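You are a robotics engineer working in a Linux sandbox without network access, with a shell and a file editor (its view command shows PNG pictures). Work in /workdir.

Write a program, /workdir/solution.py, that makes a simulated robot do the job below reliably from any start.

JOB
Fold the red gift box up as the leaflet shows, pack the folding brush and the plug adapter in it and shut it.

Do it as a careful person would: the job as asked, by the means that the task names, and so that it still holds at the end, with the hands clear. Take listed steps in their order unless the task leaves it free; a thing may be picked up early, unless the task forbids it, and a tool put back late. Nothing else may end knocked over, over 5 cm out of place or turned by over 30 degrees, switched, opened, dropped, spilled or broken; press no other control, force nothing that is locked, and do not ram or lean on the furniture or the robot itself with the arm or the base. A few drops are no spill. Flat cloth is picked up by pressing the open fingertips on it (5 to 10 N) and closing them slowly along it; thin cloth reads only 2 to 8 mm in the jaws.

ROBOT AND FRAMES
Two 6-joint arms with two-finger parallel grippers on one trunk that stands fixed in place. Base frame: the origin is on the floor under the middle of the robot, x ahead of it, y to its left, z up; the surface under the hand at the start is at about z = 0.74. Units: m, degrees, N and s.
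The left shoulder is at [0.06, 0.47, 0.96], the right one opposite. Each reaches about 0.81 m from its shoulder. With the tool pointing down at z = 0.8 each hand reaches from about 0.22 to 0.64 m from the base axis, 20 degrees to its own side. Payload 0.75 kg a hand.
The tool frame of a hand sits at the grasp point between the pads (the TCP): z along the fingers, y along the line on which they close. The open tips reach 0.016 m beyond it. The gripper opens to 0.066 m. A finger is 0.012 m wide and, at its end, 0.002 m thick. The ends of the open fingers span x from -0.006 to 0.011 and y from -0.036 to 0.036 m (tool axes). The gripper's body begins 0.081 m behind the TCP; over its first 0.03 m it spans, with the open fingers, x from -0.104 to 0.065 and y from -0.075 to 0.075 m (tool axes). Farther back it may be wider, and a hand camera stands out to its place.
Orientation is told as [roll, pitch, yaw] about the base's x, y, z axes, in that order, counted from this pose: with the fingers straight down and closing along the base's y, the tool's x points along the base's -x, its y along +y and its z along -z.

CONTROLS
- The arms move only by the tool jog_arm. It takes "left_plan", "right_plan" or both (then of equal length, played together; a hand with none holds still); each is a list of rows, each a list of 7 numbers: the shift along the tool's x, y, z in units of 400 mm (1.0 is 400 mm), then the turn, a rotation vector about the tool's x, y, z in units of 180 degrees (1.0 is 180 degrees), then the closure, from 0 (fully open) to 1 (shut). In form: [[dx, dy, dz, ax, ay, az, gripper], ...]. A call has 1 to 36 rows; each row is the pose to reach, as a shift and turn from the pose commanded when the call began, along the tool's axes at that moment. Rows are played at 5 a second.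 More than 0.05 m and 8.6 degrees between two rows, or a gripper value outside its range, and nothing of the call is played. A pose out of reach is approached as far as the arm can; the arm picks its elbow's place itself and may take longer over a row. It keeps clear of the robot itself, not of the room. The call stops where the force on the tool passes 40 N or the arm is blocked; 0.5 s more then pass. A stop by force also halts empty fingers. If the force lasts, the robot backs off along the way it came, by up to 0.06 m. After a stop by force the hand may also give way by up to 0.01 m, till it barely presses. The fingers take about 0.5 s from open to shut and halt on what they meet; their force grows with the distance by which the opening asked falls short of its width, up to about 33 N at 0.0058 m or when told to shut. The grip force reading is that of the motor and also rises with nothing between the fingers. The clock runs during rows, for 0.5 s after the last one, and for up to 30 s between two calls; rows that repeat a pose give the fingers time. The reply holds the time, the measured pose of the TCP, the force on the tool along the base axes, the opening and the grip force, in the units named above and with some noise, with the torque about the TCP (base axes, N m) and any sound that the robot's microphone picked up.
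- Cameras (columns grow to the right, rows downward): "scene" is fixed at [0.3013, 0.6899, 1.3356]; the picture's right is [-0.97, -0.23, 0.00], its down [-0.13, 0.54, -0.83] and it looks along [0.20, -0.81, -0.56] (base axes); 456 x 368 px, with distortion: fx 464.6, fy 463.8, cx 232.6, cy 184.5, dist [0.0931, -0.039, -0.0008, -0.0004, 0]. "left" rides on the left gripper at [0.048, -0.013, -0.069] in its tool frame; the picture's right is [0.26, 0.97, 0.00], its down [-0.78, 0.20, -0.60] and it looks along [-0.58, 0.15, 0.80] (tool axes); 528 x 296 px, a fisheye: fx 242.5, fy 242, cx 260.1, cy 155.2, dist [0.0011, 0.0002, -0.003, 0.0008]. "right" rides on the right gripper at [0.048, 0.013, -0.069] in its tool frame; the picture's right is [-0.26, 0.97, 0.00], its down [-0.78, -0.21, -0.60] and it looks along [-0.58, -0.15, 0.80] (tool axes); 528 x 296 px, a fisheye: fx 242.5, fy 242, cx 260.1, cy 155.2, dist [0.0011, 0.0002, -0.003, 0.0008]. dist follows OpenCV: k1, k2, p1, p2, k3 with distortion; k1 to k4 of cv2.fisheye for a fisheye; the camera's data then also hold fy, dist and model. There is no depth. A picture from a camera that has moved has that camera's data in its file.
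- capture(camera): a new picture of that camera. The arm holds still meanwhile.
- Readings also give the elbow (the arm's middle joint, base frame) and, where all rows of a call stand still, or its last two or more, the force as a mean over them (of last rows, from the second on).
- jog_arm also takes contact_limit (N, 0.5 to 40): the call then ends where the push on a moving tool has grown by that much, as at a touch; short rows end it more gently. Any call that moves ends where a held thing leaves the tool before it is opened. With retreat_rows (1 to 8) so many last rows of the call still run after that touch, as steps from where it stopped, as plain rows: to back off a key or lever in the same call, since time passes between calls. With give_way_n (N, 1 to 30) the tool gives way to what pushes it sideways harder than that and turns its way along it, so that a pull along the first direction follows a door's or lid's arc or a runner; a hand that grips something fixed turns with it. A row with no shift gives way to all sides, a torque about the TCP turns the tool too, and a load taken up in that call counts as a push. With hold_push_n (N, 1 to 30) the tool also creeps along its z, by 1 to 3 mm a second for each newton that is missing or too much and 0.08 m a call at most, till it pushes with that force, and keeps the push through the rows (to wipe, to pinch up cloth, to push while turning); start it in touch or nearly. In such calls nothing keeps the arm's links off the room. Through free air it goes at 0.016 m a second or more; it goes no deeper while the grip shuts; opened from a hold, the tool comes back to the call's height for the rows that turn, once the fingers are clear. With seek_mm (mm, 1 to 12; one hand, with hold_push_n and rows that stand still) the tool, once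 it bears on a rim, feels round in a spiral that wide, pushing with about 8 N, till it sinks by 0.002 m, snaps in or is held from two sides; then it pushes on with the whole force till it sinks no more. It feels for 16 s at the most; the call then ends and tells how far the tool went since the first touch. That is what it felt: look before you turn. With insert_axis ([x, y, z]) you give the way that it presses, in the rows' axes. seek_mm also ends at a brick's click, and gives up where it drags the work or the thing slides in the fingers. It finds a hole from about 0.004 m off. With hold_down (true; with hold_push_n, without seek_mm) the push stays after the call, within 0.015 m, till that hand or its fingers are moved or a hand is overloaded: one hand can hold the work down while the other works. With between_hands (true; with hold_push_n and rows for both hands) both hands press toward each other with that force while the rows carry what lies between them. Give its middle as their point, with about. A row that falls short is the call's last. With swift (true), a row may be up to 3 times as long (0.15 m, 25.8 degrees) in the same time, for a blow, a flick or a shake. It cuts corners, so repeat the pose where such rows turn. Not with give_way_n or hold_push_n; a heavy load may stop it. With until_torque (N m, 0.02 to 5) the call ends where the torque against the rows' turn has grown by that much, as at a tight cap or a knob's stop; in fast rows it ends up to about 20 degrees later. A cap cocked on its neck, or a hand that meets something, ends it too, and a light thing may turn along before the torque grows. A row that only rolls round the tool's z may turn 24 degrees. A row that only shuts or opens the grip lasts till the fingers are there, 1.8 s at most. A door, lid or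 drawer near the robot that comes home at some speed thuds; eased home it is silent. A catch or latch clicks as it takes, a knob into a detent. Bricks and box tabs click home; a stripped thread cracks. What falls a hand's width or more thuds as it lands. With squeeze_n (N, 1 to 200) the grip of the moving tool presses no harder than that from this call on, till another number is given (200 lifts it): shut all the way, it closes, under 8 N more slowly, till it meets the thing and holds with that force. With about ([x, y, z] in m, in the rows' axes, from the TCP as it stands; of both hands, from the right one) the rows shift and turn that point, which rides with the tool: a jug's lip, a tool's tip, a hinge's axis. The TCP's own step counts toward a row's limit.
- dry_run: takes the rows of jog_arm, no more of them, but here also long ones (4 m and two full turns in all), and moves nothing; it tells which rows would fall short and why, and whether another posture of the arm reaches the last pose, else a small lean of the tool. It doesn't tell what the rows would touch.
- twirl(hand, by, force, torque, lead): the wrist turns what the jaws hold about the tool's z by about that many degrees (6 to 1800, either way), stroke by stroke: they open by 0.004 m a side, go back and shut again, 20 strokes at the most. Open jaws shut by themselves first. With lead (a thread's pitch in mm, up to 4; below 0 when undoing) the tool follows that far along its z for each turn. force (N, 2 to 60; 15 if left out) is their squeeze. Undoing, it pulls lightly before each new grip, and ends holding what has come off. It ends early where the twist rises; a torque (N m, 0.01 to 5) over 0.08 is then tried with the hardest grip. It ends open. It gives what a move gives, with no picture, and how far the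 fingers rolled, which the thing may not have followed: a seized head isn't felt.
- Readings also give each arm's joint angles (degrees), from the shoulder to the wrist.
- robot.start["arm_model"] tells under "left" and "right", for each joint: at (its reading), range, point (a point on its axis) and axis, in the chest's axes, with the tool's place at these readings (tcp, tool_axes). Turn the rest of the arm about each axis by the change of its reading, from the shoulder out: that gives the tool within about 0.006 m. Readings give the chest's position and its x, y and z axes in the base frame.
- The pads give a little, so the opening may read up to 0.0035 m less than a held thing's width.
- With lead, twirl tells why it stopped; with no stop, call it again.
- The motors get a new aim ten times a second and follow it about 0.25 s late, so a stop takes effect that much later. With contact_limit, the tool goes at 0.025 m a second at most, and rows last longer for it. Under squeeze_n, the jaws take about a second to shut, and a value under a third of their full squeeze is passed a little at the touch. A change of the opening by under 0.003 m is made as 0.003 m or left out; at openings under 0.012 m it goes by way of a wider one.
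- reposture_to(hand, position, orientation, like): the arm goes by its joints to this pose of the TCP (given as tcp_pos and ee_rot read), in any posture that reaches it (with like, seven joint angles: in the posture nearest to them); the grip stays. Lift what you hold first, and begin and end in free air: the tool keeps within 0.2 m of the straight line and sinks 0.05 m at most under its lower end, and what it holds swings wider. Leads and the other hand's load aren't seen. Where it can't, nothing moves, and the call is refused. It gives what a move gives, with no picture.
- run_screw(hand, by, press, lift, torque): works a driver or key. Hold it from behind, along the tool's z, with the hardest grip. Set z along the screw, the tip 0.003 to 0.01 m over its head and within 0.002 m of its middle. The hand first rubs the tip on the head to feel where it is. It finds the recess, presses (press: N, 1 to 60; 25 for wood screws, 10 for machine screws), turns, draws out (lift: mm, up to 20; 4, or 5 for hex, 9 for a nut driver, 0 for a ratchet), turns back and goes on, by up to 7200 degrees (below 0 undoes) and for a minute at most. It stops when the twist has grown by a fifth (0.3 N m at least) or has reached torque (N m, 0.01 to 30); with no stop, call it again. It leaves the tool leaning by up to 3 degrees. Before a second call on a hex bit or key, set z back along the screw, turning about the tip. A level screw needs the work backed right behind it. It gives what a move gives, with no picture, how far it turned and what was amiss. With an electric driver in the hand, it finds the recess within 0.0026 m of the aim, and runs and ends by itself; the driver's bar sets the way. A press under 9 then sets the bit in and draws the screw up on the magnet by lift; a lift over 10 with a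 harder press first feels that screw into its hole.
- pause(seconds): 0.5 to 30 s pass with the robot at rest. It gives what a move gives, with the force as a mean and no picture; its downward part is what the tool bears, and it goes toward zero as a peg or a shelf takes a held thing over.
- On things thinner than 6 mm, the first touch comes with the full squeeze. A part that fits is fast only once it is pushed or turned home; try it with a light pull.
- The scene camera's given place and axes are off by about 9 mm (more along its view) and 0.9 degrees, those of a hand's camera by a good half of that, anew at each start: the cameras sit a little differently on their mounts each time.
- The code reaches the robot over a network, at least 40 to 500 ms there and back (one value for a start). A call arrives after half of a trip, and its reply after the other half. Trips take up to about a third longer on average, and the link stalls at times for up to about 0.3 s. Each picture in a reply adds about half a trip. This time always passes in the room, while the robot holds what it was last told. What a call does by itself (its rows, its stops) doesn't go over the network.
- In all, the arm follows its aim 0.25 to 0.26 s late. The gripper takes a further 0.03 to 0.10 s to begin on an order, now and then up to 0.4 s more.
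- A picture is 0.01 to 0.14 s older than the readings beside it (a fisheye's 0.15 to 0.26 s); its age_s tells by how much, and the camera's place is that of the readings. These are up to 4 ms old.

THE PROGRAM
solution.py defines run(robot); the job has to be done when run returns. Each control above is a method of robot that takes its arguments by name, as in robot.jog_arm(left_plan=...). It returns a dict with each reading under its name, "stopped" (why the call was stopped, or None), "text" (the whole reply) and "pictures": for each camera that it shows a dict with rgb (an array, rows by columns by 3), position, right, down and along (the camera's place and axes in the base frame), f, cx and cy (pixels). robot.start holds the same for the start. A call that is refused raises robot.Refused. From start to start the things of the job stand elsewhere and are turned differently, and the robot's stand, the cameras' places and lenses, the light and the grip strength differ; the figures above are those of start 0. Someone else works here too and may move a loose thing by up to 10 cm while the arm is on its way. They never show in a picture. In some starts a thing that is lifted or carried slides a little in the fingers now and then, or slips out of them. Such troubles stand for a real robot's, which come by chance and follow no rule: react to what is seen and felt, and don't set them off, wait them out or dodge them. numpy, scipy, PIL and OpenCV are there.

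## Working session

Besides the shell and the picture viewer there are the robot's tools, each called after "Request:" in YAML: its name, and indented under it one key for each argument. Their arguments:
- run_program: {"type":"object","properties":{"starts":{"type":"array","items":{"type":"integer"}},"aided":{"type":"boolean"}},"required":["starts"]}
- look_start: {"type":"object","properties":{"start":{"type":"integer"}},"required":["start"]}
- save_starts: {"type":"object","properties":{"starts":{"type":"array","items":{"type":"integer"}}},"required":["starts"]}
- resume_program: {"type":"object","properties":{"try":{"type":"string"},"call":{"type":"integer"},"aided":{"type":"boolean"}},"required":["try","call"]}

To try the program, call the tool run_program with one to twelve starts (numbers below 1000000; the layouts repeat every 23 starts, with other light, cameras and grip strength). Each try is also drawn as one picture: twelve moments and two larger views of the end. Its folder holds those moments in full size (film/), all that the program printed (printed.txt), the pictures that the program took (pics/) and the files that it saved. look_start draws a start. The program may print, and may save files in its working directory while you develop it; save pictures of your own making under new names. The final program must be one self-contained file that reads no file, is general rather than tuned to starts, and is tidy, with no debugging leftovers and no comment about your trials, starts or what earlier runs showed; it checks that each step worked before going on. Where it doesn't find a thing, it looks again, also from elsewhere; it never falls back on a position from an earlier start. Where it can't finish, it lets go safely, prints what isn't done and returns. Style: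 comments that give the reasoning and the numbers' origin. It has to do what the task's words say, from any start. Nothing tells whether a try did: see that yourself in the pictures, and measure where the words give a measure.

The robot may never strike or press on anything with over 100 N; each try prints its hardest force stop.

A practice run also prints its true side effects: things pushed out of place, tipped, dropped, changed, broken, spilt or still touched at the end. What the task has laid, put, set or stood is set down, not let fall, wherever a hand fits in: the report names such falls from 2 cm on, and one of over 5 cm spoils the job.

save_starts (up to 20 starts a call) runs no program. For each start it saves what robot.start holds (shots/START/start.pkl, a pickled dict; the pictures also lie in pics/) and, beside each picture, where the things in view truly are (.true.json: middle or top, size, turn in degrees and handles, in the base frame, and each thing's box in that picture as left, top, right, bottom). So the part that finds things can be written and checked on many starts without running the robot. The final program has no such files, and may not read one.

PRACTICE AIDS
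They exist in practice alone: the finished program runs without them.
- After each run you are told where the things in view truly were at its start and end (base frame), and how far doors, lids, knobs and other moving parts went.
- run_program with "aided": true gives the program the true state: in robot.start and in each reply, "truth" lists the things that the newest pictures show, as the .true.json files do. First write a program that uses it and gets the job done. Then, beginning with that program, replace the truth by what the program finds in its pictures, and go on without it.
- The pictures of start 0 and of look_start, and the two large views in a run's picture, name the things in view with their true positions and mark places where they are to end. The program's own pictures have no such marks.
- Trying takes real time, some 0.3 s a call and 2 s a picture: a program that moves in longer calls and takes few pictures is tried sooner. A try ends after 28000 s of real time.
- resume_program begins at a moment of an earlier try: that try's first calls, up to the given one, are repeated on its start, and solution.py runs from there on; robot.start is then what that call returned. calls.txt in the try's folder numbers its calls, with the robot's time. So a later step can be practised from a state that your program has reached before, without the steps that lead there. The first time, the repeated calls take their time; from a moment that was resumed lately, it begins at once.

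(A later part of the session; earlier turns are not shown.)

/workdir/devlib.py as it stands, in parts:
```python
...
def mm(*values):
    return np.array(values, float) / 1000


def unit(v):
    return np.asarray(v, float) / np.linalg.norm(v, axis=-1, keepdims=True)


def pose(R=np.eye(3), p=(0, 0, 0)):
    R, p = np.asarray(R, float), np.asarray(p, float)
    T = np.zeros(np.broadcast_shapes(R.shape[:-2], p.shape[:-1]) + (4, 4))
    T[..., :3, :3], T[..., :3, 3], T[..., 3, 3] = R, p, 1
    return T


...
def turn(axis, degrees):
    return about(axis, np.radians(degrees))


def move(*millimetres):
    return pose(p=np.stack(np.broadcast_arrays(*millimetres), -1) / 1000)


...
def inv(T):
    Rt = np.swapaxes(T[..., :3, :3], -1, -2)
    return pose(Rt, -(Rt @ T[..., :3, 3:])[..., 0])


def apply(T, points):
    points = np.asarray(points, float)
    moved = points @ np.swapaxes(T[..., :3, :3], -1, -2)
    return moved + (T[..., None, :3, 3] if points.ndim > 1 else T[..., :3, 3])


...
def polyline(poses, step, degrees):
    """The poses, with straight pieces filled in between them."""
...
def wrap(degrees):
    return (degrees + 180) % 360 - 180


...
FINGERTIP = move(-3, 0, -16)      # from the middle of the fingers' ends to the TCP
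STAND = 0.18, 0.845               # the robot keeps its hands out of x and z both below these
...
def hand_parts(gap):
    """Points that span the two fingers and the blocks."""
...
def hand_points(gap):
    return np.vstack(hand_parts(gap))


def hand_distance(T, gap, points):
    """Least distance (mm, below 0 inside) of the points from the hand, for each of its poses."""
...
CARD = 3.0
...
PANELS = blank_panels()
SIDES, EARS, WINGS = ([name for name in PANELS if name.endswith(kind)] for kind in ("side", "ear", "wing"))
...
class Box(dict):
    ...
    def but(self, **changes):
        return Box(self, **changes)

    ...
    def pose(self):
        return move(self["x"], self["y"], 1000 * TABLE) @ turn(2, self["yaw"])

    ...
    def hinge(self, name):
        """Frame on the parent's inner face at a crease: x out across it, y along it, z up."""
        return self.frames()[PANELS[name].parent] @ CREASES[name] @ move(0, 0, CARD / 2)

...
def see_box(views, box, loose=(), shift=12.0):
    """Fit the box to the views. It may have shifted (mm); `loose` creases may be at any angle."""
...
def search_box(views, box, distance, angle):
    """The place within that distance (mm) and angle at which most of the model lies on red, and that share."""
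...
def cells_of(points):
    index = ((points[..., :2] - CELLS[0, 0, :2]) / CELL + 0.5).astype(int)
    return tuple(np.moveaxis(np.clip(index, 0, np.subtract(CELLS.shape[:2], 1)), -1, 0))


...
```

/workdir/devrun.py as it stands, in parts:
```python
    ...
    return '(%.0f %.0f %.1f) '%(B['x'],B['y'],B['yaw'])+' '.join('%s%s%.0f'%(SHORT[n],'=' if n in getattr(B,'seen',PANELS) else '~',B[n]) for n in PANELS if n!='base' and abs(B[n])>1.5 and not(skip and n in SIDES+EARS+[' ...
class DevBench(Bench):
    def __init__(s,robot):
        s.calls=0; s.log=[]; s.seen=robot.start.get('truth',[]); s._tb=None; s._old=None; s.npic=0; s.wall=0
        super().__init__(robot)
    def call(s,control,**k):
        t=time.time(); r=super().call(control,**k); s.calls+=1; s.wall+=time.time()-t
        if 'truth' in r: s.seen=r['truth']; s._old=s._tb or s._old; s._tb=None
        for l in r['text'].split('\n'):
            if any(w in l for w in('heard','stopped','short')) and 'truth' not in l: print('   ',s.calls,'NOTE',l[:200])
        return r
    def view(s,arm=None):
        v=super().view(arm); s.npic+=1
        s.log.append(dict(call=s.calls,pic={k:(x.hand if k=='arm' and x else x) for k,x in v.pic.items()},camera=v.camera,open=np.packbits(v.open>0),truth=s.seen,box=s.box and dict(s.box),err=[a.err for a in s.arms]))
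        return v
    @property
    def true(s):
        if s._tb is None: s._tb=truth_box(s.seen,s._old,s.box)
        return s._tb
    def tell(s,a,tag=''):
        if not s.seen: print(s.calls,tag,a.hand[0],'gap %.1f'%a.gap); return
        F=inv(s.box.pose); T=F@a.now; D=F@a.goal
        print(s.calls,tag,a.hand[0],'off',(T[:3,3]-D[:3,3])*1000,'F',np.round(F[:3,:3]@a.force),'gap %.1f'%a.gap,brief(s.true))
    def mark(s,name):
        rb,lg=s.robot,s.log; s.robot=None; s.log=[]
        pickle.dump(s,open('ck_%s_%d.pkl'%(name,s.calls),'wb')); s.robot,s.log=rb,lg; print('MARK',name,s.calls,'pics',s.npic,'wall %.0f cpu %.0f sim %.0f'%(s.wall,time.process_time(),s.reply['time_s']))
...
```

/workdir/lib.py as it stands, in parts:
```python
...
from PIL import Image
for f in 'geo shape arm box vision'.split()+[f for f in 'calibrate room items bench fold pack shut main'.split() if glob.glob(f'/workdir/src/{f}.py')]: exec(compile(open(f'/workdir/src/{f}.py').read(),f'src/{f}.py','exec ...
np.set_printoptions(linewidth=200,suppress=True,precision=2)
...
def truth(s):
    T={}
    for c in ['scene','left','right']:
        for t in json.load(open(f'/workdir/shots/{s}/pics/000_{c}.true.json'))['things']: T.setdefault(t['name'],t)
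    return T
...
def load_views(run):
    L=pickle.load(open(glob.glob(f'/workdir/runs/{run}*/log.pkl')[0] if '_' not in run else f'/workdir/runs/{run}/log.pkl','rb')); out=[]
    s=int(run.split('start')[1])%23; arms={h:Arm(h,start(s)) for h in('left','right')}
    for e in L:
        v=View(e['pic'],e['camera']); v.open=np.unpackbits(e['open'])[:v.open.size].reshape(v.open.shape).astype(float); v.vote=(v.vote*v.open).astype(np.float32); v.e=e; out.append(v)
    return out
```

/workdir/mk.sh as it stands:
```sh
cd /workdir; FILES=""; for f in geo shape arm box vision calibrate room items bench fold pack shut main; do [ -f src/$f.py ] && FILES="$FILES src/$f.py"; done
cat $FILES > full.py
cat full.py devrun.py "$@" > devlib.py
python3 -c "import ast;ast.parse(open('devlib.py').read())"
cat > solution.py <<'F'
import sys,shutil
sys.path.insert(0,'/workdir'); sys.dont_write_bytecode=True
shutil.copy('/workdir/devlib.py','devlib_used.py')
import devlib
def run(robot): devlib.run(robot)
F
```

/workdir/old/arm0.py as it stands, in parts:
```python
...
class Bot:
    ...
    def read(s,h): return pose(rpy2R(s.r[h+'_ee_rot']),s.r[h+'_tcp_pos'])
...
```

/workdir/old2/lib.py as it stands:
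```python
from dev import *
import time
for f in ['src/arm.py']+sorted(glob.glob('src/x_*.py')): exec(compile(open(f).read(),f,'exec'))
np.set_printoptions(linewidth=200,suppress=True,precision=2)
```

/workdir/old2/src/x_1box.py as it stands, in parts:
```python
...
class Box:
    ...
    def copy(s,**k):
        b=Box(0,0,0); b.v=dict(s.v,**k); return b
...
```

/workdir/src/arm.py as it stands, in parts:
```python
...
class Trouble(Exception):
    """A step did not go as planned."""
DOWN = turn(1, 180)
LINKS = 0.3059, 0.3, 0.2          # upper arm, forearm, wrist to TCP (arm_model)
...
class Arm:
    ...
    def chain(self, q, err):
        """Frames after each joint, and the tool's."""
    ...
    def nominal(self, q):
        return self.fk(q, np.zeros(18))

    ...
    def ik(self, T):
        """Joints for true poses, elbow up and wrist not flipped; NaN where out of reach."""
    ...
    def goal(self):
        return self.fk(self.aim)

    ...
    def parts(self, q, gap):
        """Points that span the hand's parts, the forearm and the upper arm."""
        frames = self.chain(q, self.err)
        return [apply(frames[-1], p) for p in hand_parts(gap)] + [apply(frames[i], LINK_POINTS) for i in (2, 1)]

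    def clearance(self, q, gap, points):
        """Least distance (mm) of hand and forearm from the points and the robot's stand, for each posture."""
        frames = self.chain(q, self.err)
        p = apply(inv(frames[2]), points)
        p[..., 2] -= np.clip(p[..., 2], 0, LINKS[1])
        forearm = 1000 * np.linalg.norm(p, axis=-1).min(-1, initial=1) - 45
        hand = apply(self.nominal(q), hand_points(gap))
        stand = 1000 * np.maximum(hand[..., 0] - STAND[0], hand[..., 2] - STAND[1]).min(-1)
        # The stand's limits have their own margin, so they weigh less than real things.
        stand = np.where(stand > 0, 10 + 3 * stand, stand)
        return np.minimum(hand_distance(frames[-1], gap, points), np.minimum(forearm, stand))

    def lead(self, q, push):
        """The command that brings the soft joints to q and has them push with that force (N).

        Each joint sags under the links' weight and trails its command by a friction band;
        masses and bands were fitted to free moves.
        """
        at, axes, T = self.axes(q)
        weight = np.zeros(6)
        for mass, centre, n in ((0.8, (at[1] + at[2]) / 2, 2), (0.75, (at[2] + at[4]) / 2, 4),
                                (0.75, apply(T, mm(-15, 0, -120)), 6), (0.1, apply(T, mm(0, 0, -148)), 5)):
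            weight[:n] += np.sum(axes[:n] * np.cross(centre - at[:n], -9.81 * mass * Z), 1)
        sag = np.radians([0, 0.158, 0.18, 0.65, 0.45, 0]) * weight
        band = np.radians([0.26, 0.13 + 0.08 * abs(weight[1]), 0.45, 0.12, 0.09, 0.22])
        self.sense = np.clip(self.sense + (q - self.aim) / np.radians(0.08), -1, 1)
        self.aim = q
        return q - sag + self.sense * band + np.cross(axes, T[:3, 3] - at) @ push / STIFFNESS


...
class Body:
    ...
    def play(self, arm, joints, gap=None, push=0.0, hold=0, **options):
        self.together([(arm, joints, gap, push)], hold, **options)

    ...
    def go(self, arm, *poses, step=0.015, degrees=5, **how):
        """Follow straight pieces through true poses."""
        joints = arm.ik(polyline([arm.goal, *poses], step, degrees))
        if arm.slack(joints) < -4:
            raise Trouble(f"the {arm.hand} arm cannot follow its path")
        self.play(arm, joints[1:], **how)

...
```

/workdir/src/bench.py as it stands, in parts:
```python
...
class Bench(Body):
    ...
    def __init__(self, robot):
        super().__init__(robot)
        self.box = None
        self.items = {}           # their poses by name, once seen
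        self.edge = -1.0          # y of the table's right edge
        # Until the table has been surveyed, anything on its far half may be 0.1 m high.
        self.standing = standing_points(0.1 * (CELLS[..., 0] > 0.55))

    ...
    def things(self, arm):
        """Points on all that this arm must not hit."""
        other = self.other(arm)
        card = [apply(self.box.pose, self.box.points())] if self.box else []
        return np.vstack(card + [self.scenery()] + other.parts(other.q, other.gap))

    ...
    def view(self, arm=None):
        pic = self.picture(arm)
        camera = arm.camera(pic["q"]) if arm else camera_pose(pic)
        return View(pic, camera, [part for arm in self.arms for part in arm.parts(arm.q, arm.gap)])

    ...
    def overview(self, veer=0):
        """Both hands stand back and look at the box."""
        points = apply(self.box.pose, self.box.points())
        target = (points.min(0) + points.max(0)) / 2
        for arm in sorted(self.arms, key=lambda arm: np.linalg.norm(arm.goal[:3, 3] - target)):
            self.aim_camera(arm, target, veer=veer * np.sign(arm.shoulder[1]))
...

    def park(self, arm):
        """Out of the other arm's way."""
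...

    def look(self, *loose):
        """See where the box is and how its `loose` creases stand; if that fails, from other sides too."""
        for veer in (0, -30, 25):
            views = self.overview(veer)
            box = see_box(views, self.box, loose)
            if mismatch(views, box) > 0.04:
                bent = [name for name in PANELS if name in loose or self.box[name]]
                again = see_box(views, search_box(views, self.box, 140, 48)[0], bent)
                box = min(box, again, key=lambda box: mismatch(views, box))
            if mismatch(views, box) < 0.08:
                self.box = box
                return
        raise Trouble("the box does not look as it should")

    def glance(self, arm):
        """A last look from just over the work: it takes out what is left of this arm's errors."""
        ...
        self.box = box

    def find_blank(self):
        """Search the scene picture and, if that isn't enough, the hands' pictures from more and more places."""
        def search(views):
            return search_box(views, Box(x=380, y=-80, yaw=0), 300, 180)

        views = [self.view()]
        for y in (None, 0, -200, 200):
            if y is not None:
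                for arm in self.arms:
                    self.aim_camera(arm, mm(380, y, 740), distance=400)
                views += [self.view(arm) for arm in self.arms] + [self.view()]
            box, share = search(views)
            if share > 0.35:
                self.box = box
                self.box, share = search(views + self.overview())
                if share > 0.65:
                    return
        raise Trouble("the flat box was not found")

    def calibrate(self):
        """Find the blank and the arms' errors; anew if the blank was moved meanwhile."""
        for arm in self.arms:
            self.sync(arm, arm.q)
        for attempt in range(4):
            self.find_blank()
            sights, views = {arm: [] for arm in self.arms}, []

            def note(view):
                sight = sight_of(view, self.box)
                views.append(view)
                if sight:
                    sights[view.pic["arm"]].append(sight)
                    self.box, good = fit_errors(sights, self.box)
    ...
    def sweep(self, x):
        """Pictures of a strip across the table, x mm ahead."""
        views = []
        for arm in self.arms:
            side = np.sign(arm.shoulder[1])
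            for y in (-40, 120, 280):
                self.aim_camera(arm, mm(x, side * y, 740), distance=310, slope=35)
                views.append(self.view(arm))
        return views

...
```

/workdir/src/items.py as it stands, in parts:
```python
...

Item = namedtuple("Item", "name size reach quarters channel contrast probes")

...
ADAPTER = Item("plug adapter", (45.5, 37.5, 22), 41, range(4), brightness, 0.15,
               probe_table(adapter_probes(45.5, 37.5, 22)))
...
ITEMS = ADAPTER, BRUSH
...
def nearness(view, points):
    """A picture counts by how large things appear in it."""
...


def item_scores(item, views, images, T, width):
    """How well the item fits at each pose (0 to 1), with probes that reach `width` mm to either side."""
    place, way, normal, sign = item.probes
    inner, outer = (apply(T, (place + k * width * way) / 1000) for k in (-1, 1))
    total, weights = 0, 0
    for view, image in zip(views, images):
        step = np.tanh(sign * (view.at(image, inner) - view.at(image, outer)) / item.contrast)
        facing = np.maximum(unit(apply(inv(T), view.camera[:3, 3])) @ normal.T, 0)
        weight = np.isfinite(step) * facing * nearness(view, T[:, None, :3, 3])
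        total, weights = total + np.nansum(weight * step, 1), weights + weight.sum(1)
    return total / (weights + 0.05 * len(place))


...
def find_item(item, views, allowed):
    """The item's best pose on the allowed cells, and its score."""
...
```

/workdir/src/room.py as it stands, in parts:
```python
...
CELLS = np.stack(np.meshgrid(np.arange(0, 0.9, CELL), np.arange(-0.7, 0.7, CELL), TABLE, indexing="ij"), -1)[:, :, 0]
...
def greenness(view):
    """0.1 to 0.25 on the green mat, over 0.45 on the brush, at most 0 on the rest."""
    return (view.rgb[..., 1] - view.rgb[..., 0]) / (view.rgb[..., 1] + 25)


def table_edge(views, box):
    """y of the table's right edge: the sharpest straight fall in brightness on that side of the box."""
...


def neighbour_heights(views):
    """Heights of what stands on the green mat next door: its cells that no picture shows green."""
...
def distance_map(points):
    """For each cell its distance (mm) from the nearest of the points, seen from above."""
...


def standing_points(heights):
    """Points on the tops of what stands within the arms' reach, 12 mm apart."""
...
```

View /workdir/v/a.png

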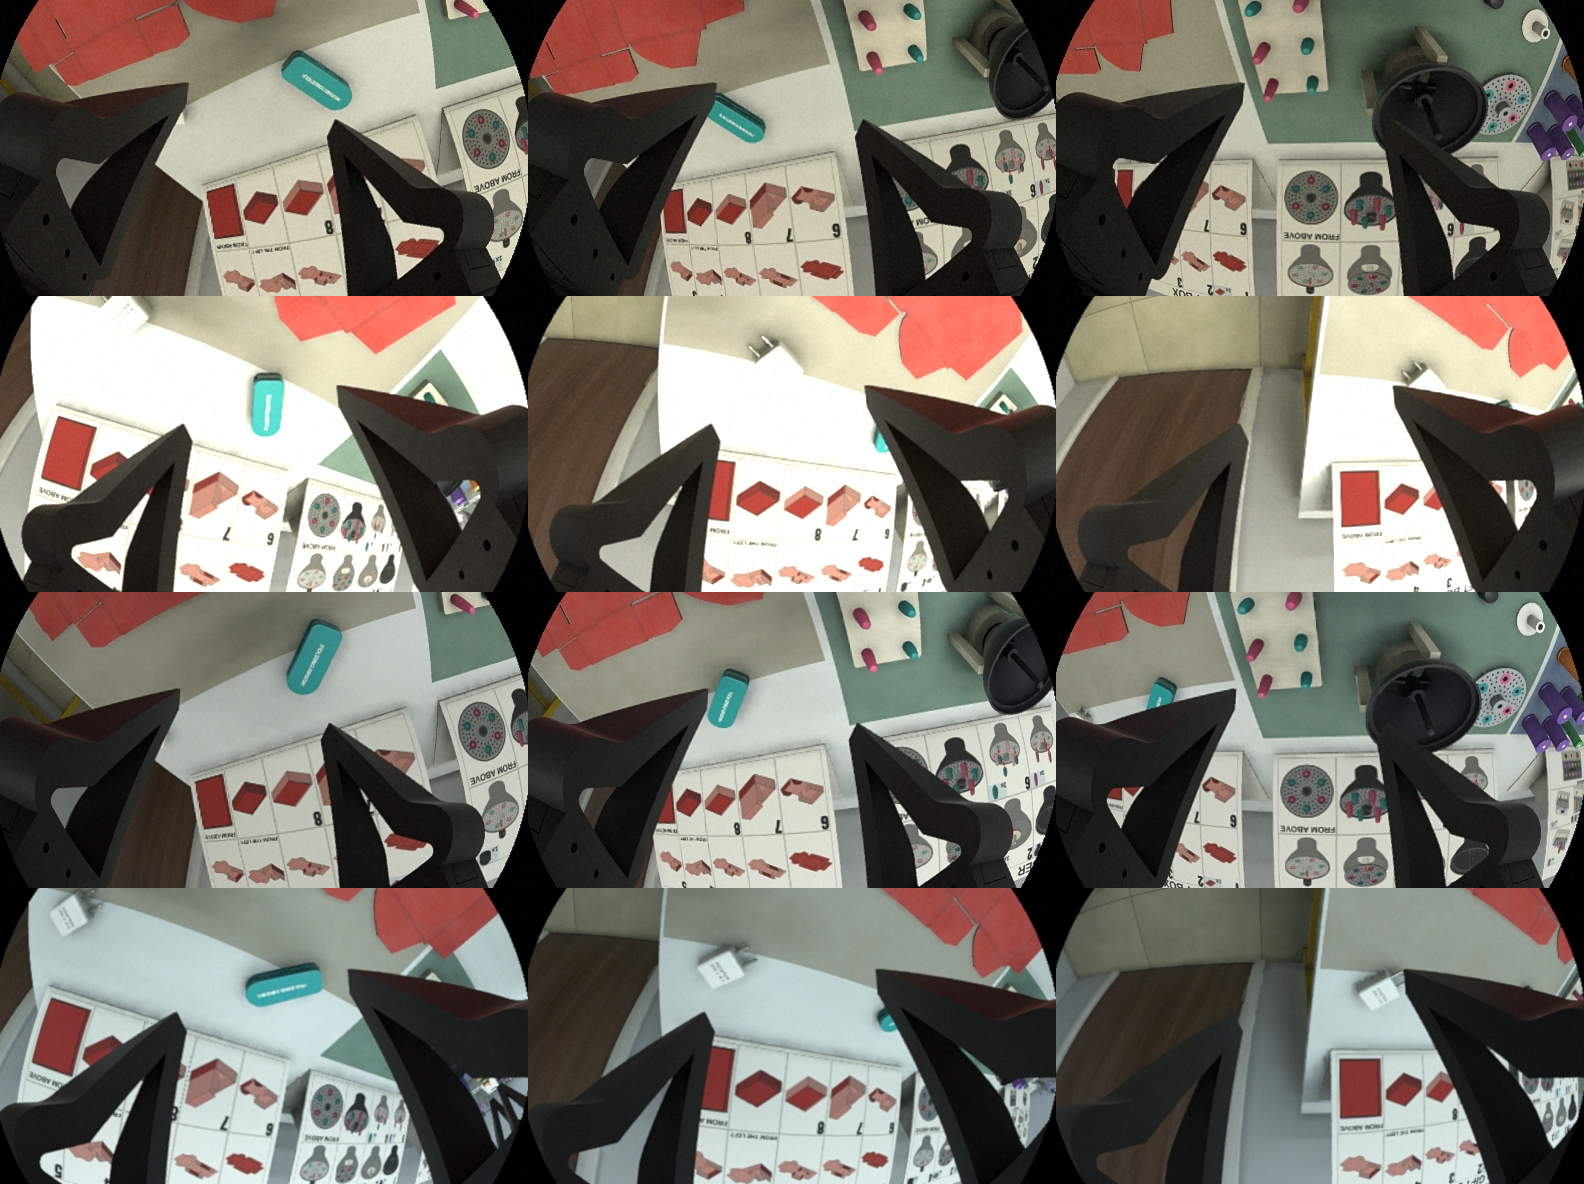

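```bash
cd /workdir; python3 - <<'E'
s=open('src/room.py').read()
s=s.replace('''    return (view.rgb[..., 1] - view.rgb[..., 0]) / (view.rgb[..., 1] + 25)
''','''    green = (view.rgb[..., 1] - view.rgb[..., 0]) / (view.rgb[..., 1] + 25)
    # The lightest things, table and paper, are white: what they show is the camera's cast.
    light = view.rgb.min(2)
    return green - np.clip(np.median(green[light >= np.percentile(light, 90)]), -0.1, 0.1)
''').replace("at most 0 on the rest","about 0 or less on the rest")
open('src/room.py','w').write(s)
s=open('src/items.py').read()
s=s.replace('''        step = np.tanh(sign * (view.at(image, inner) - view.at(image, outer)) / item.contrast)
''','''        inside, outside = view.at(image, inner), view.at(image, outer)
        step = np.tanh(sign * (inside - outside) / item.contrast)
''').replace('''        weight = np.isfinite(step) * facing * nearness(view, T[:, None, :3, 3])
''','''        weight = np.isfinite(step) * facing * nearness(view, T[:, None, :3, 3])
        weight[np.minimum(inside, outside) > GLARE] *= 0.3
''').replace('''Item = namedtuple''','''GLARE = np.log(255)               # brightness of an overexposed patch, which hides edges
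Item = namedtuple''')
open('src/items.py','w').write(s)
s=open('src/bench.py').read()
s=s.replace("for y in (-40, 120, 280):","for y in (-190, -40, 110, 260):").replace("share > 0.65","share > 0.45")
open('src/bench.py','w').write(s)
E
cat >> lib.py <<'E'
def true_item(s,it):
    t=truth(s%23)[it.name]; return pose(p=[*t['centre'][:2],TABLE])@turn(2,t['yaw']+(90 if it is ADAPTER else 0))@move(-9*(it is ADAPTER),0,0)
E
cat > t3.py <<'E'
from lib import *
for s in range(12):
    A=load_views(f'065_start{s}'); V=A[-8:]; B=Box(A[-1].e['box'])
    b,sh=search_box(A[:3],Box(x=380,y=-80,yaw=0),300,180)
    e=table_edge(V,B); P=standing_points(neighbour_heights(V)); print(s,'%.2f %.0f'%(sh,wrap(b['yaw']-B['yaw'])),len(P),end=' ')
    ok=(CELLS[...,1]>e)&(CELLS[...,0]>.15)&(CELLS[...,0]<.73)&(distance_map(P)>12)&(CELLS[...,1]<.45)
    for it in ITEMS:
        T,sc=find_item(it,V,ok); F=true_item(s,it)
        D=inv(F)@T; print('|%.2f'%sc,np.round(D[:2,3]*1000),'%.0f'%np.degrees(np.arctan2(D[1,0],D[0,0])),end=' ')
        far=np.linalg.norm(CELLS-F[:3,3],axis=-1)>.08; print('(%.2f)'%find_item(it,V,ok&far)[1],end='')
    print()
E
python3 t3.py
```

```text
0 0.77 1 807 |0.61 [0. 3.] 0 (0.16)|0.69 [ 3. -1.] -1 (0.10)
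1 0.81 -0 455 |0.59 [-2. -2.] -1 (0.32)|0.71 [ 4. -0.] -180 (0.13)
2 0.87 -4 676 |0.56 [ 0. 10.] 3 (0.22)|0.66 [ 8. -3.] -179 (0.14)
3 0.76 -1 535 |0.52 [ 3. -0.] 4 (0.24)|0.68 [3. 4.] -0 (0.15)
4 0.60 -1 475 |0.65 [5. 8.] 4 (0.33)|0.62 [ 5. -7.] 180 (0.12)
5 0.64 -3 531 |0.51 [-1. -0.] -1 (0.31)|0.64 [ 0. -0.] -179 (0.18)
6 0.73 2 458 |0.47 [-0.  0.] 4 (0.26)|0.61 [-1.  1.] -1 (0.16)
7 0.76 2 701 |0.49 [8. 1.] -6 (0.26)|0.66 [-11.   2.] -0 (0.15)
8 0.80 -2 863 |0.56 [-0. -5.] -0 (0.23)|0.68 [-6. -0.] -1 (0.11)
9 0.78 -3 736 |0.47 [ 5. -5.] -6 (0.21)|0.70 [-7.  0.] -1 (0.17)
10 0.77 3 955 |0.54 [5. 2.] 0 (0.20)|0.70 [-6. -3.] -1 (0.18)
11 0.68 -178 645 |0.56 [2. 0.] 1 (0.22)|0.75 [-3. -1.] 180 (0.13)
```

```bash
cd /workdir; python3 - <<'E'
s=open('src/arm.py').read()
i=s.index('    def clearance'); j=s.index('    def lead')
s=s[:i]+'''    def off_stand(self, q, gap):
        """Distance (mm) of the hand from the limit at the robot's stand, which goes by the readings."""
        hand = apply(self.nominal(q), hand_points(gap))
        return 1000 * np.maximum(hand[..., 0] - STAND[0], hand[..., 2] - STAND[1]).min(-1)

    def clearance(self, q, gap, points):
        """Least distance (mm) of hand and forearm from the points and the stand, for each posture."""
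        frames = self.chain(q, self.err)
        p = apply(inv(frames[2]), points)
        p[..., 2] -= np.clip(p[..., 2], 0, LINKS[1])
        forearm = 1000 * np.linalg.norm(p, axis=-1).min(-1, initial=1) - 45
        # The stand's limit has its own margin, so it weighs less than real things.
        stand = self.off_stand(q, gap)
        stand = np.where(stand > 0, 10 + 3 * stand, stand)
        return np.minimum(hand_distance(frames[-1], gap, points), np.minimum(forearm, stand))

'''+s[j:]
open('src/arm.py','w').write(s)
s=open('src/bench.py').read()
s=s.replace('''        self.items = {} ''','''        self.loose = []           # creases that were bent since the last look
        self.items = {} ''')
s=s.replace('''    def look(self, *loose):
        """See where the box is and how its `loose` creases stand; if that fails, from other sides too."""
''','''    def expect(self, **angles):
        """Take it that creases now stand at these angles, until the next look."""
        self.box = self.box.but(**angles)
        self.loose += [name for name in angles if name not in self.loose]

    def look(self):
        """See where the box is and how its loose creases stand; if that fails, from other sides too."""
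''').replace("see_box(views, self.box, loose)","see_box(views, self.box, self.loose)").replace("if name in loose or self.box[name]]","if self.box[name]]").replace('''                self.box = box
                return
        raise Trouble("the box does not''','''                self.box, self.loose = box, []
                return
        raise Trouble("the box does not''')
s=s.replace("def find_blank(self):","def find_blank(self, veer):").replace("search(views + self.overview())","search(views + self.overview(veer))").replace('''        for attempt in range(4):
            self.find_blank()''','''        for attempt, veer in enumerate((0, -30, 25, 0)):
            self.find_blank(veer)''')
open('src/bench.py','w').write(s)
E
cat > src/station.py <<'E'


# ------------------------------------------------ where and how to do a step
# The arms reach only parts of the blank, so each step offers its ways as paths in the box's
# frame, and the box is moved when none of them can be followed where it lies.

# `shared` picks the poses during which the other hand holds the box.
Way = namedtuple("Way", "choice poses gap shared", defaults=[slice(None)])
Plan = namedtuple("Plan", "merit arm way hold")
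ENOUGH, PLENTY = 6, 20            # degrees or mm to spare along a way


def straddle(hinge, roll, gap, spin, out=0, along=0, up=0):
    """One fingertip at a crease and the other `gap` farther out, rolled up about the first."""
    return (hinge @ move(out, along, up) @ turn(1, -roll) @ turn(2, -90 * spin) @ DOWN
            @ move(0, spin * gap / 2, 0) @ FINGERTIP)


def pressing(place, heading, tilt, spin, gap):
    """The fingertips down on a place (mm), the hand leaning back from `heading`."""
    T = move(*place) @ turn(2, heading) @ turn(1, -tilt) @ DOWN @ turn(2, spin) @ FINGERTIP
    return move(0, 0, place[2] - 1000 * apply(T, np.vstack(hand_parts(gap)[:2]))[:, 2].min()) @ T


def raised(box):
    """Points on the card that stands off the table."""
    points = box.points()
    return points[points[:, 2] > 0.008]


def holds(box, places, gap, tilts=(15, 25, 35), spins=(0, 180)):
    """Ways to press the blank down at one of the places, clear of its walls."""
    walls, ways = raised(box), []
    for place, heading, tilt, spin in product(places, range(0, 360, 20), tilts, spins):
        T = pressing((*place, CARD), heading, tilt, spin, gap)
        poses = np.array([T @ move(0, 0, -30), T])
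        if hand_distance(poses, gap, walls).min() > 5:
            ways.append(Way(None, poses, gap))
    return ways


def wall_grips(box):
    """Ways to pinch a standing wall from above: over it, around it and shut on it."""
    ways = []
    for name, spin in product(SIDES + ["front"] * (box["inner"] > 80), (1, -1)):
        thick, lean = 10 if name == "front" else CARD, 57 * np.cos(np.radians(box[name]))
        inside, gap = min(lean, 0) + CARD / 2 - thick - 8, abs(lean) + thick + 16
        poses = np.array([straddle(box.hinge(name), 0, gap, spin, inside, up=up) for up in (70, 22)]
                         + [straddle(box.hinge(name), 0, thick, spin, CARD / 2 - thick, up=22)])
        if box[name] > 40 and hand_distance(poses, gap, box.points(WINGS + ["lid", "flap"])).min() > 10:
            ways.append(Way(name, poses, gap))
    return ways


def partners(way, offers):
    """The other hand's offers that keep clear of a way: the ways, their poses and their distances."""
    if offers is None:
        return None
    poses = np.array([offer.poses for offer in offers])
    hand = apply(way.poses[way.shared], hand_points(way.gap)).reshape(-1, 3)
    room = np.array([hand_distance(offer.poses[-1], offer.gap, hand) for offer in offers])
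    keep = np.flatnonzero(room > 5)
    return [offers[k] for k in keep], poses[keep], room[keep]


class Worker(Bench):
    """Chooses among ways, moves the box to suit them, and has the moves that all steps share."""

    def ease(self, arm, T, gap, scenery):
        """What the arm has to spare along true poses: to its limits, the stand, the table's edge and things."""
        q = arm.ik(T)
        slack = arm.slack(q)
        if slack < 0:
            return slack
        return min(slack, arm.off_stand(q, gap).min() + 5, 1000 * (T[:, 1, 3].min() - self.edge) - 15,
                   hand_distance(T, gap, scenery).min() - 4)

    def plan(self, frame, options, scenery):
        """The best arm, way and hold with the box at `frame`, or None."""
        best = Plan(0, None, None, None)
        for arm, (way, offers) in product(self.arms, options):
            ease = min(self.ease(arm, frame @ way.poses, way.gap, scenery), PLENTY)
            if ease < ENOUGH:
                continue
            if offers is None:
                best = max(best, Plan(ease + PLENTY, arm, way, None), key=lambda plan: plan.merit)
                continue
            other, (hold_ways, poses, room) = self.other(arm), offers
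            joints, room = other.ik(frame @ poses), np.minimum(room, PLENTY)
            slack = np.minimum(other.slack(joints), ease)
            bounds = (slack + room) * (slack >= ENOUGH)
            for k in np.argsort(-bounds)[:8]:
                if bounds[k] > best.merit:
                    hold = hold_ways[k]
                    both = min(ease, self.ease(other, frame @ hold.poses, hold.gap, scenery))
                    links = np.vstack(other.parts(joints[k, -1], hold.gap)[-2:])
                    free = np.all(arm.clearance(arm.ik(frame @ way.poses[way.shared]), way.gap, links) > 10)
                    if free and both >= ENOUGH and both + room[k] > best.merit:
                        best = Plan(both + room[k], arm, way, hold)
        return best if best.arm else None

    def better_place(self, options, scenery):
        """The box's pose that weighs best the way there against what is then to spare."""
        box, distance = self.box, distance_map(scenery)
        card = box.points()[::3]
        low = card[card[:, 2] < 0.07]

        def margin(frames):
            points = apply(frames, low)
            # Flat panels may jut over the table's edge a little; at x = 0.115 the robot begins.
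            return np.min([distance[cells_of(points)].min(-1) - 5, 1000 * (points[..., 1].min(-1) - self.edge) + 25,
                           1000 * (apply(frames, card)[..., 0].min(-1) - 0.115)], 0)

        x, y, yaw = np.array(list(product(range(250, 460, 15), range(-290, 200, 20), range(-180, 180, 10)))).T
        degrees = np.abs(wrap(yaw - box["yaw"]))
        cost = np.hypot(x - box["x"], y - box["y"]) / 25 + degrees / (10 if box["inner"] else 4)
        places, now = box.but(x=x, y=y, yaw=yaw).pose, min(margin(box.pose), 0)
        best = -np.inf, None
        for batch in np.array_split(np.argsort(cost), 60):
            if 2 * PLENTY - cost[batch[0]] < best[0]:
                break
            room = margin(places[batch])
            batch, room = batch[room > 0], room[room > 0]
            slack = np.max([arm.slack(arm.ik(places[batch, None] @ way.poses))
                            for arm, (way, _) in product(self.arms, options)], 0)
            for k, spare, price in zip(batch, slack, cost[batch] + np.maximum(15 - room, 0) / 3):
                if spare >= ENOUGH + 2 and min(spare, PLENTY) + PLENTY - price > best[0]:
                    plan = self.plan(places[k], options, scenery)
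                    if (plan and plan.merit - price > best[0]
                            and margin(polyline([box.pose, places[k]], 0.015, 4)).min() > now - 3):
                        best = plan.merit - price, places[k]
        if best[1] is None:
            raise Trouble("there is no place for the box from which the next step can be reached")
        return best[1]

    def shift_box(self, goal, scenery):
        """Slide the box toward a pose, as far as one grip goes: by a wall or, while flat, by pressing on it."""
        path, best = polyline([self.box.pose, goal], 0.012, 3), ((1, 0),)
        for grips in (wall_grips(self.box), holds(self.box, [(0, 0), (0, 185)][:1 + (not self.box["back"])], 66, (12,))):
            for arm, grip in product(self.arms, grips):
                if self.ease(arm, path[0] @ grip.poses, grip.gap, scenery) > 2:
                    eases = np.array([self.ease(arm, F @ grip.poses, grip.gap, scenery) for F in path] + [0])
                    count = np.argmax(eases <= 2)
                    best = max(best, ((count, eases[:count].min()), arm, grip), key=lambda entry: entry[0])
            if best[0][0] > 1:
                break
        else:
            raise Trouble("the box cannot be taken hold of to move it")
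        (count, _), arm, grip = best
        self.clear_for(arm, path[:count] @ grip.poses[-1], grip.gap)
        self.approach(arm, grip.poses[0], grip.gap)
        self.work(arm, grip.poses[1])
        if grip.choice:
            if self.grip(arm, self.box.pose @ grip.poses[2], 10) < 1.2:
                raise Trouble("the wall was missed")
            self.go(arm, *path[1:count] @ grip.poses[2], hold=2)
        else:
            # Fingertips slip on card unless they press hard, and then they lag: so they also push ahead.
            self.go(arm, arm.goal, push=8, hold=1)
            ahead = (path[count - 1] @ grip.poses[1] - arm.goal)[:3, 3]
            self.go(arm, *path[1:count] @ grip.poses[1], push=3.5 * unit(ahead) - 8 * Z, degrees=3, hold=2)
        F = path[count - 1]
        self.box = self.box.but(x=1000 * F[0, 3], y=1000 * F[1, 3], yaw=np.degrees(np.arctan2(F[1, 0], F[0, 0])))
        self.release(arm, grip.gap, F @ grip.poses[1])
        self.leave(arm, F @ grip.poses[0])
        if not grip.choice:
            self.look()

    def station(self, ways, offers=None):
        """Choose an arm and one of the ways, and for the other arm one of the offers; move the box if need be."""
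        options = [(way, partners(way, offers)) for way in ways]
        options = [(way, offers) for way, offers in options if offers is None or offers[0]]
        for _ in range(7):
            scenery = self.scenery()
            plan = self.plan(self.box.pose, options, scenery)
            if plan:
                self.clear_for(plan.arm, self.box.pose @ plan.way.poses, plan.way.gap)
                return plan.arm, plan.way.choice, plan.hold
            self.shift_box(self.better_place(options, scenery), scenery)
        raise Trouble("the box did not get to where the next step can be reached")

    # ---- shared moves

    def clear_for(self, arm, poses, gap):
        """Send the other hand away if it is near this arm's path."""
        other, q = self.other(arm), arm.ik(poses)
        if not other.busy and hand_distance(other.goal, other.gap, np.vstack([np.vstack(arm.parts(k, gap)) for k in q])) < 40:
            self.park(other)

    def work(self, arm, *poses, **how):
        """Follow poses in the box's frame."""
        self.go(arm, *self.box.pose @ np.array(poses), **how)

    def approach(self, arm, T, gap):
        """Come to a pose in the box's frame and, unless the other hand has the box, make sure it is there."""
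        self.reach(arm, self.box.pose @ T, gap)
        arm.busy = True
        if not self.other(arm).busy:
            self.glance(arm)

    def hold(self, arm, way, force):
        self.approach(arm, way.poses[0], way.gap)
        self.work(arm, way.poses[1], step=0.008)
        self.go(arm, arm.goal, push=force, hold=1)

    def grip(self, arm, T, squeeze, push=0.0):
        """Shut the fingers with that force (N) till they go no farther. Gives the opening."""
        for _ in range(6):
            before = arm.gap
            self.go(arm, T, gap=0, push=push, hold=4, squeeze_n=squeeze)
            if abs(arm.gap - before) < 1.5 or arm.gap < 4:
                break
        return arm.gap

    def release(self, arm, gap, T=None):
        if abs(arm.gap - gap) > 3:
            self.go(arm, arm.goal if T is None else T, gap=gap, hold=5, squeeze_n=200)

    def leave(self, arm, T=None):
        """Draw the hand off, by default along its fingers."""
        self.go(arm, arm.goal @ move(0, 0, -40) if T is None else T)
        arm.busy = False

    def anchor(self, arm, name, out):
        """The hand has drawn the blank along: the fingertips' middle is `out` mm outside of that crease."""
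        H = self.box.pose @ self.box.hinge(name)
        shift = (1000 * (inv(H) @ arm.now @ inv(FINGERTIP))[0, 3] - out) * H[:2, 0]
        self.box = self.box.but(x=self.box["x"] + shift[0], y=self.box["y"] + shift[1])

    def back_off(self):
        """After trouble: let go of the card and get the hands off it."""
        for arm in sorted(self.arms, key=lambda arm: -arm.goal[2, 3]):
            moves = [lambda: self.release(arm, min(arm.gap + 16, 66)), lambda: self.leave(arm),
                     lambda: self.go(arm, move(0, 0, 40) @ arm.goal)]
            for step in moves * arm.busy:
                try:
                    step()
                except Trouble:
                    pass
            arm.busy = False

    def persist(self, step, names, done):
        """Repeat a step, which sees to one of the names, until a look shows all of them done."""
        failures = 0
        while todo := [name for name in names if not done(name)]:
            if failures > 3:
                raise Trouble(f"it did not work with: {', '.join(todo)}".replace("_", " "))
            try:
                step(self, todo)
            except Trouble as trouble:
                print(f"Starting the step over: {trouble}.")
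                self.back_off()
            self.look()
            failures += not any(map(done, todo))
E
cat > src/fold.py <<'E'


# ----------------------------------------------------------------- folding
# A crease that is held for 5 s keeps about 0.63 of its bend beyond 8 degrees, so all
# that has to stay up by itself is bent well past its place.

SET = 25                          # rows that make those 5 s
SPINS = 1, -1                     # which finger is the inner one
# A panel's length out from its crease, and where along the crease it is taken (mm).
SPANS = {"right_side": (57, 0), "left_side": (57, 0), "right_wing": (50, 202), "left_wing": (50, -202),
         "flap": (48.4, 0), "rim": (63.5, 0)}
BASE_PLACES = list(product((-30, 0, 30), (-10, 10, 25)))
END_PLACES = [(0, 165), (0, 210), (0, -155)]


def spanning(box, name, spin, roll, gap, out=-3, up=0):
    return straddle(box.hinge(name), roll, gap, spin, out, SPANS[name][1], up)


def ratchet_poses(box, name, spin):
    return np.array([spanning(box, name, spin, roll, gap, up=up)
                     for roll, gap, up in ((0, 66, 65), (-4, 66, 0), (25, 60, 0), (48, 66, 0), (48, 25, 0), (0, 4, 0))])


def ratchet(bench, arm, name, spin):
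    """Get a panel off the table, till it stands pinched at its root.

    No finger fits under it. So one fingertip presses just inside the crease while the other
    clamps the far edge, lightly enough not to buckle it, and the hand rolls up about the
    first. With each stroke the panel stays up a little more, until shutting folds it upright.
    """
    def at(*where):
        return spanning(bench.box, name, spin, *where)

    length = SPANS[name][0]
    margin = min(8, (66 - length) / 2)
    inset, wide = min(3, margin), length + 2 * margin
    # The outer finger stands on the table, 3 mm lower: that is a roll of -2.8 degrees.
    if margin > 3 or bench.box[name] > 15:
        bench.approach(arm, at(-2.8, wide, -margin, 25 + length * np.sin(np.radians(bench.box[name]))), wide)
        bench.work(arm, at(-2.8, wide, -margin), step=0.008)
    else:
        # The fingers barely span it: the outer one comes down beyond the edge and feels for it.
        bench.approach(arm, at(-7, wide, 3, 30), wide)
        bench.work(arm, at(-7, wide, 3, 5), step=0.008, hold=1)
        outward = (bench.box.pose @ bench.box.hinge(name))[:3, 0]
        bench.work(arm, at(-7, wide, -10, 5), push=-4 * outward - 1.5 * Z, step=0.003, hold=1)
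        bench.anchor(arm, name, length - wide / 2)
        bench.work(arm, at(-7, wide, length - wide, 5), hold=1)
        bench.work(arm, at(-2.8, wide, length - wide), push=3, step=0.003, degrees=1.5)
    bench.go(arm, arm.goal, push=14, hold=1)
    bench.expect(**{name: 45})
    for roll, expected in ((-2.8, length + inset), (0, length - 7), (0, 20), (0, 10), (0, 10), (0, 10), (0, 10)):
        gap = bench.grip(arm, bench.box.pose @ at(roll, expected, -inset), 8, push=14)
        if gap < 1.2:
            raise Trouble("the fingers shut over the card")
        if gap < 10:
            return
        bench.work(arm, *at(np.linspace(roll, 47, 14), gap, -inset), push=13, hold=20)
        bench.work(arm, at(47, 66, -inset), push=8, gap=66, hold=3)
        bench.work(arm, *at(np.linspace(47, 0, 10), 66), push=8)
    raise Trouble("the panel does not stay up")


def stand_up(bench, names, bend):
    """Raise one of the panels and hold it at `bend` degrees."""
    arm, (name, spin), _ = bench.station([Way((name, spin), ratchet_poses(bench.box, name, spin), 66)
                                          for name, spin in product(names, SPINS)])
    ratchet(bench, arm, name, spin)

    def at(*where):
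        return spanning(bench.box, name, spin, *where)

    bench.work(arm, *at(np.linspace(0, bend - 88, 10), CARD, -CARD / 2, 4), push=2, hold=SET)
    bench.work(arm, at(0, CARD, -3, 2))
    bench.release(arm, 50, bench.box.pose @ at(0, 50, -8, 2))
    bench.leave(arm, bench.box.pose @ at(0, 50, -8, 65))
    bench.expect(**{name: 0.63 * (min(bend, 120) - 8)})


def raise_side(bench, names):
    stand_up(bench, names, 100)


def raise_wing(bench, names):
    stand_up(bench, names, 133)


def overbend_side(bench, names):
    """Push a side over to 152 degrees with one pad, 47 mm from the crease: then it stays upright."""
    def at(name, spin, angle):
        x, _, z = np.moveaxis(1000 * apply(turn(1, -np.asarray(angle)), mm(47, 0, -CARD / 2)), -1, 0)
        return straddle(bench.box.hinge(name), 0, 40, spin, x - 40, 0, z - CARD / 2)

    ways = [Way((name, spin), np.array([move(0, 0, 35) @ at(name, spin, 45), *at(name, spin, (45, 90, 152))]), 40)
            for name, spin in product(names, SPINS)]
    arm, (name, spin), hold = bench.station(ways, holds(bench.box, END_PLACES, 40))
    bench.hold(bench.other(arm), hold, 6)
    start = bench.box[name] - 14
    bench.approach(arm, move(0, 0, 35) @ at(name, spin, start), 40)
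    bench.expect(**{name: 89}, **{ear: -14 for ear in EARS if PANELS[ear].parent == name})
    bench.work(arm, *at(name, spin, np.linspace(start, 135, 11)))
    down = (bench.box.pose @ bench.box.hinge(name) @ turn(1, -152))[:3, 2]
    bench.work(arm, at(name, spin, 152), push=12 * down, step=0.003, hold=SET + 5)
    bench.work(arm, *at(name, spin, np.linspace(135, 75, 8)))
    bench.leave(arm)
    bench.leave(bench.other(arm))


def fold_ear(bench, names):
    """Pinch an ear from above, 38 mm from its crease, and swing it in to 150 degrees."""
    def at(name, spin, angle, side=88):
        x, y = np.sign(PANELS[name].corners[0])
        frame = bench.box.but(**{PANELS[name].parent: side, name: angle}).frames()[name]
        axes = np.transpose([-x * spin * Y, spin * Z, -x * X])
        return frame @ move(x * (146.5 - 13), y * (63.2 + 38), CARD / 2) @ pose(axes) @ FINGERTIP

    ways = [Way((name, spin), np.array([move(0, 0, 30) @ at(name, spin, -14), *at(name, spin, np.linspace(-14, 150, 8)),
                                        move(0, 0, 35) @ at(name, spin, 90)]), 26)
            for name, spin in product(names, SPINS)]
    arm, (name, spin), hold = bench.station(ways, holds(bench.box, END_PLACES, 40))
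    bench.hold(bench.other(arm), hold, 6)
    start = bench.box[name]
    first = at(name, spin, start, bench.box[PANELS[name].parent])
    bench.approach(arm, move(0, 0, 30) @ first, 30)
    bench.work(arm, first, step=0.008)
    if not 1.2 < bench.grip(arm, arm.goal, 8) < 6:
        raise Trouble("the ear was missed")
    bench.expect(**{name: 89})
    bench.work(arm, *at(name, spin, np.linspace(start, 150, 22)), push=1, hold=SET)
    bench.work(arm, *at(name, spin, np.linspace(150, 90, 8)), push=1)
    bench.release(arm, 20)
    bench.leave(arm)
    bench.leave(bench.other(arm))


def swung(box, crease, grip, angle, roll, outward=0.0):
    """A pinch with its fingertips carried round a crease by `angle`, but the hand rolled by only `roll`."""
    axis = box.hinge(crease) @ move(0, 0, -CARD / 2)
    tips = inv(axis) @ grip @ inv(FINGERTIP)
    place = apply(turn(1, -angle) @ move(outward, 0, 0), tips[:3, 3])
    return axis @ pose(p=place) @ turn(1, -roll) @ pose(tips[:3, :3]) @ FINGERTIP


def raise_front(bench, _):
    """Stand the inner wall up and lift the front wall by it."""
    def at(spin, angle):
        return swung(bench.box, "front", spanning(bench.box, "rim", spin, 0, 5, 0), angle, 0.12 * angle)

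    ways = [Way(spin, np.array([*ratchet_poses(bench.box, "rim", spin), *at(spin, np.linspace(0, 92, 5)),
                                move(0, 0, 70) @ at(spin, 60)]), 40, slice(6, None)) for spin in SPINS]
    arm, spin, hold = bench.station(ways, holds(bench.box, BASE_PLACES, 10, spins=(0, 90, 180, 270)))
    ratchet(bench, arm, "rim", spin)
    bench.anchor(arm, "rim", 2.5)
    bench.hold(bench.other(arm), hold, 8)
    bench.expect(front=49, rim=30, inner=7)
    bench.work(arm, *at(spin, np.linspace(0, 90, 22)), hold=SET)
    bench.work(arm, *at(spin, np.linspace(90, 60, 8)))
    bench.release(arm, 50)
    bench.leave(arm, move(0, 0, 70) @ arm.goal)
    bench.leave(bench.other(arm))


# Rolling the inner wall over: angles of front, rim and inner wall; the hand's roll; the outer
# finger's distance from the front wall; the inner finger's place on the inner wall.
ROLL_OVER = np.array([(39, 30, 7, 28, 30, 44), (80, 40, 7, 28, 20, 44), (82, 66, 10, 28, 10, 44),
                      (84, 83, 15, 25, 4, 44), (86, 90, 25, 14, 3, 45), (88, 95, 35, 0, 3, 47),
                      (88, 95, 50, 0, 4, 49), (88, 95, 64, 0, 4, 50)], float)


def cupping(box, spin, keys):
    """One finger behind the front wall and the other on the inner wall's back. Gives poses and gaps."""
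    front, rim, inner, roll, free, reach = keys.T
    frames = box.but(front=front, rim=rim, inner=inner).frames()
    tip = frames["inner"] @ move(0, -PANELS["inner"].distance - reach, 0)
    height = 1000 * (inv(frames["front"]) @ tip)[:, 2, 3]
    gaps = np.minimum(64, (height + free) / np.cos(np.radians(roll - 90 + front)))
    return straddle(pose(p=tip[:, :3, 3]) @ turn(2, -90), -roll, gaps, spin), gaps


def roll_inner_wall(bench, _):
    """Roll the inner wall over the ears, shut the fingers on both walls and press its tabs home."""
    def across(spin, gap, y, z=9):
        return straddle(move(0, y, z) @ turn(2, -90), 0, gap, spin)

    keys = ROLL_OVER.copy()
    keys[0, 0] = bench.box["front"] - 10
    keys[:, 1:3] = np.maximum(keys[:, 1:3], (bench.box["rim"], bench.box["inner"]))
    ways = []
    for spin in SPINS:
        poses = cupping(bench.box, spin, keys)[0]
        ways.append(Way(spin, np.array([move(0, -20, 45) @ poses[0], *poses, across(spin, 12, -57),
                                        across(spin, 64, -31, 80)]), 64, slice(5)))
    arm, spin, hold = bench.station(ways, holds(bench.box, BASE_PLACES, 10, spins=(0, 90, 180, 270)))
    bench.hold(bench.other(arm), hold, 8)
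    poses, gaps = cupping(bench.box, spin, keys)
    bench.approach(arm, move(0, -20, 45) @ poses[0], gaps[0])
    bench.work(arm, move(0, -10, 0) @ poses[0])
    bench.expect(front=90, rim=81, inner=98)
    for k in range(len(keys) - 1):
        poses, gaps = cupping(bench.box, spin, np.linspace(keys[k], keys[k + 1], 7)[1:])
        bench.play(arm, arm.ik(bench.box.pose @ poses), gap=gaps, hold=2, push=3 * (k > 1))
        if k == 2:                # the wall is now between the fingers, and needs the holder's room
            bench.leave(bench.other(arm))
            bench.park(bench.other(arm))
    bench.work(arm, across(spin, 31, -41), gap=31, step=0.003, hold=2)
    for gap in (25, 20, 16, 12.5):
        try:
            bench.work(arm, across(spin, gap, gap - 69.5), gap=gap, step=0.004, hold=3)
        except Trouble:
            # The wall snapping out of the grip ends a call as a lost load would.
            if "left" not in (bench.reply["stopped"] or ""):
                raise
    bench.grip(arm, arm.goal, 6)
    gripped = arm.goal
    for depth, force in ((2, 5), (4, 10), (5, 15), (5, 22)):
        bench.go(arm, move(0, 0, -depth) @ gripped, push=force, step=0.002, hold=3)
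        if "click" in bench.reply["text"] and force >= 10:
            break
    bench.release(arm, 64)
    bench.leave(arm, move(0, 0, 80) @ arm.goal)


def raise_back(bench, _):
    """Stand the flap up and lift lid and back wall by it; the lid's own crease stays flat."""
    def at(spin, angle, roll=0.0):
        grip = spanning(bench.box, "flap", spin, 0, CARD, -CARD / 2)
        return swung(bench.box, "back", grip, angle, roll, np.minimum(angle / 3, 3))

    ways = [Way(spin, np.array([*ratchet_poses(bench.box, "flap", spin), *at(spin, np.linspace(0, 95, 6)),
                                at(spin, 42, 52), at(spin, 44, 15) @ move(0, 0, -60)]), 30, slice(6, None))
            for spin in SPINS]
    arm, spin, hold = bench.station(ways, holds(bench.box, BASE_PLACES, 10, spins=(0, 90, 180, 270)))
    ratchet(bench, arm, "flap", spin)
    bench.anchor(arm, "flap", 0)
    bench.hold(bench.other(arm), hold, 8)
    bench.expect(flap=52, back=40, lid=2)
    bench.work(arm, *at(spin, np.linspace(0, 94, 30)), hold=SET)
    # On the way up the flap was bent back, so it is set again on the way down.
    bench.work(arm, *at(spin, np.linspace(94, 55, 10)), *at(spin, *np.linspace((55, 0), (42, 52), 12).T), hold=SET)
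    bench.work(arm, *at(spin, 44, np.linspace(48, 15, 6)))
    bench.release(arm, 40)
    bench.leave(arm, arm.goal @ move(0, 0, -60))
    bench.leave(bench.other(arm))
E
sed -i 's/items bench fold/items bench station fold/' mk.sh lib.py; sed -i 's/class DevBench(Bench)/class DevBench(Worker)/' devrun.py; grep -h "left" runs/040_start8/printed.txt | head -5; grep -h "click" runs/040_start8/printed.txt | head -3;  grep -h "NOTE" runs/063_start8/printed.txt | head
```

```text
the right arm was stopped: stopped in row 3 (right hand): the held thing left the tool; the commanded pose is now the measured one
the right arm was stopped: stopped in row 4 (right hand): the held thing left the tool; the commanded pose is now the measured one
    281 SOUND heard: click, click
```

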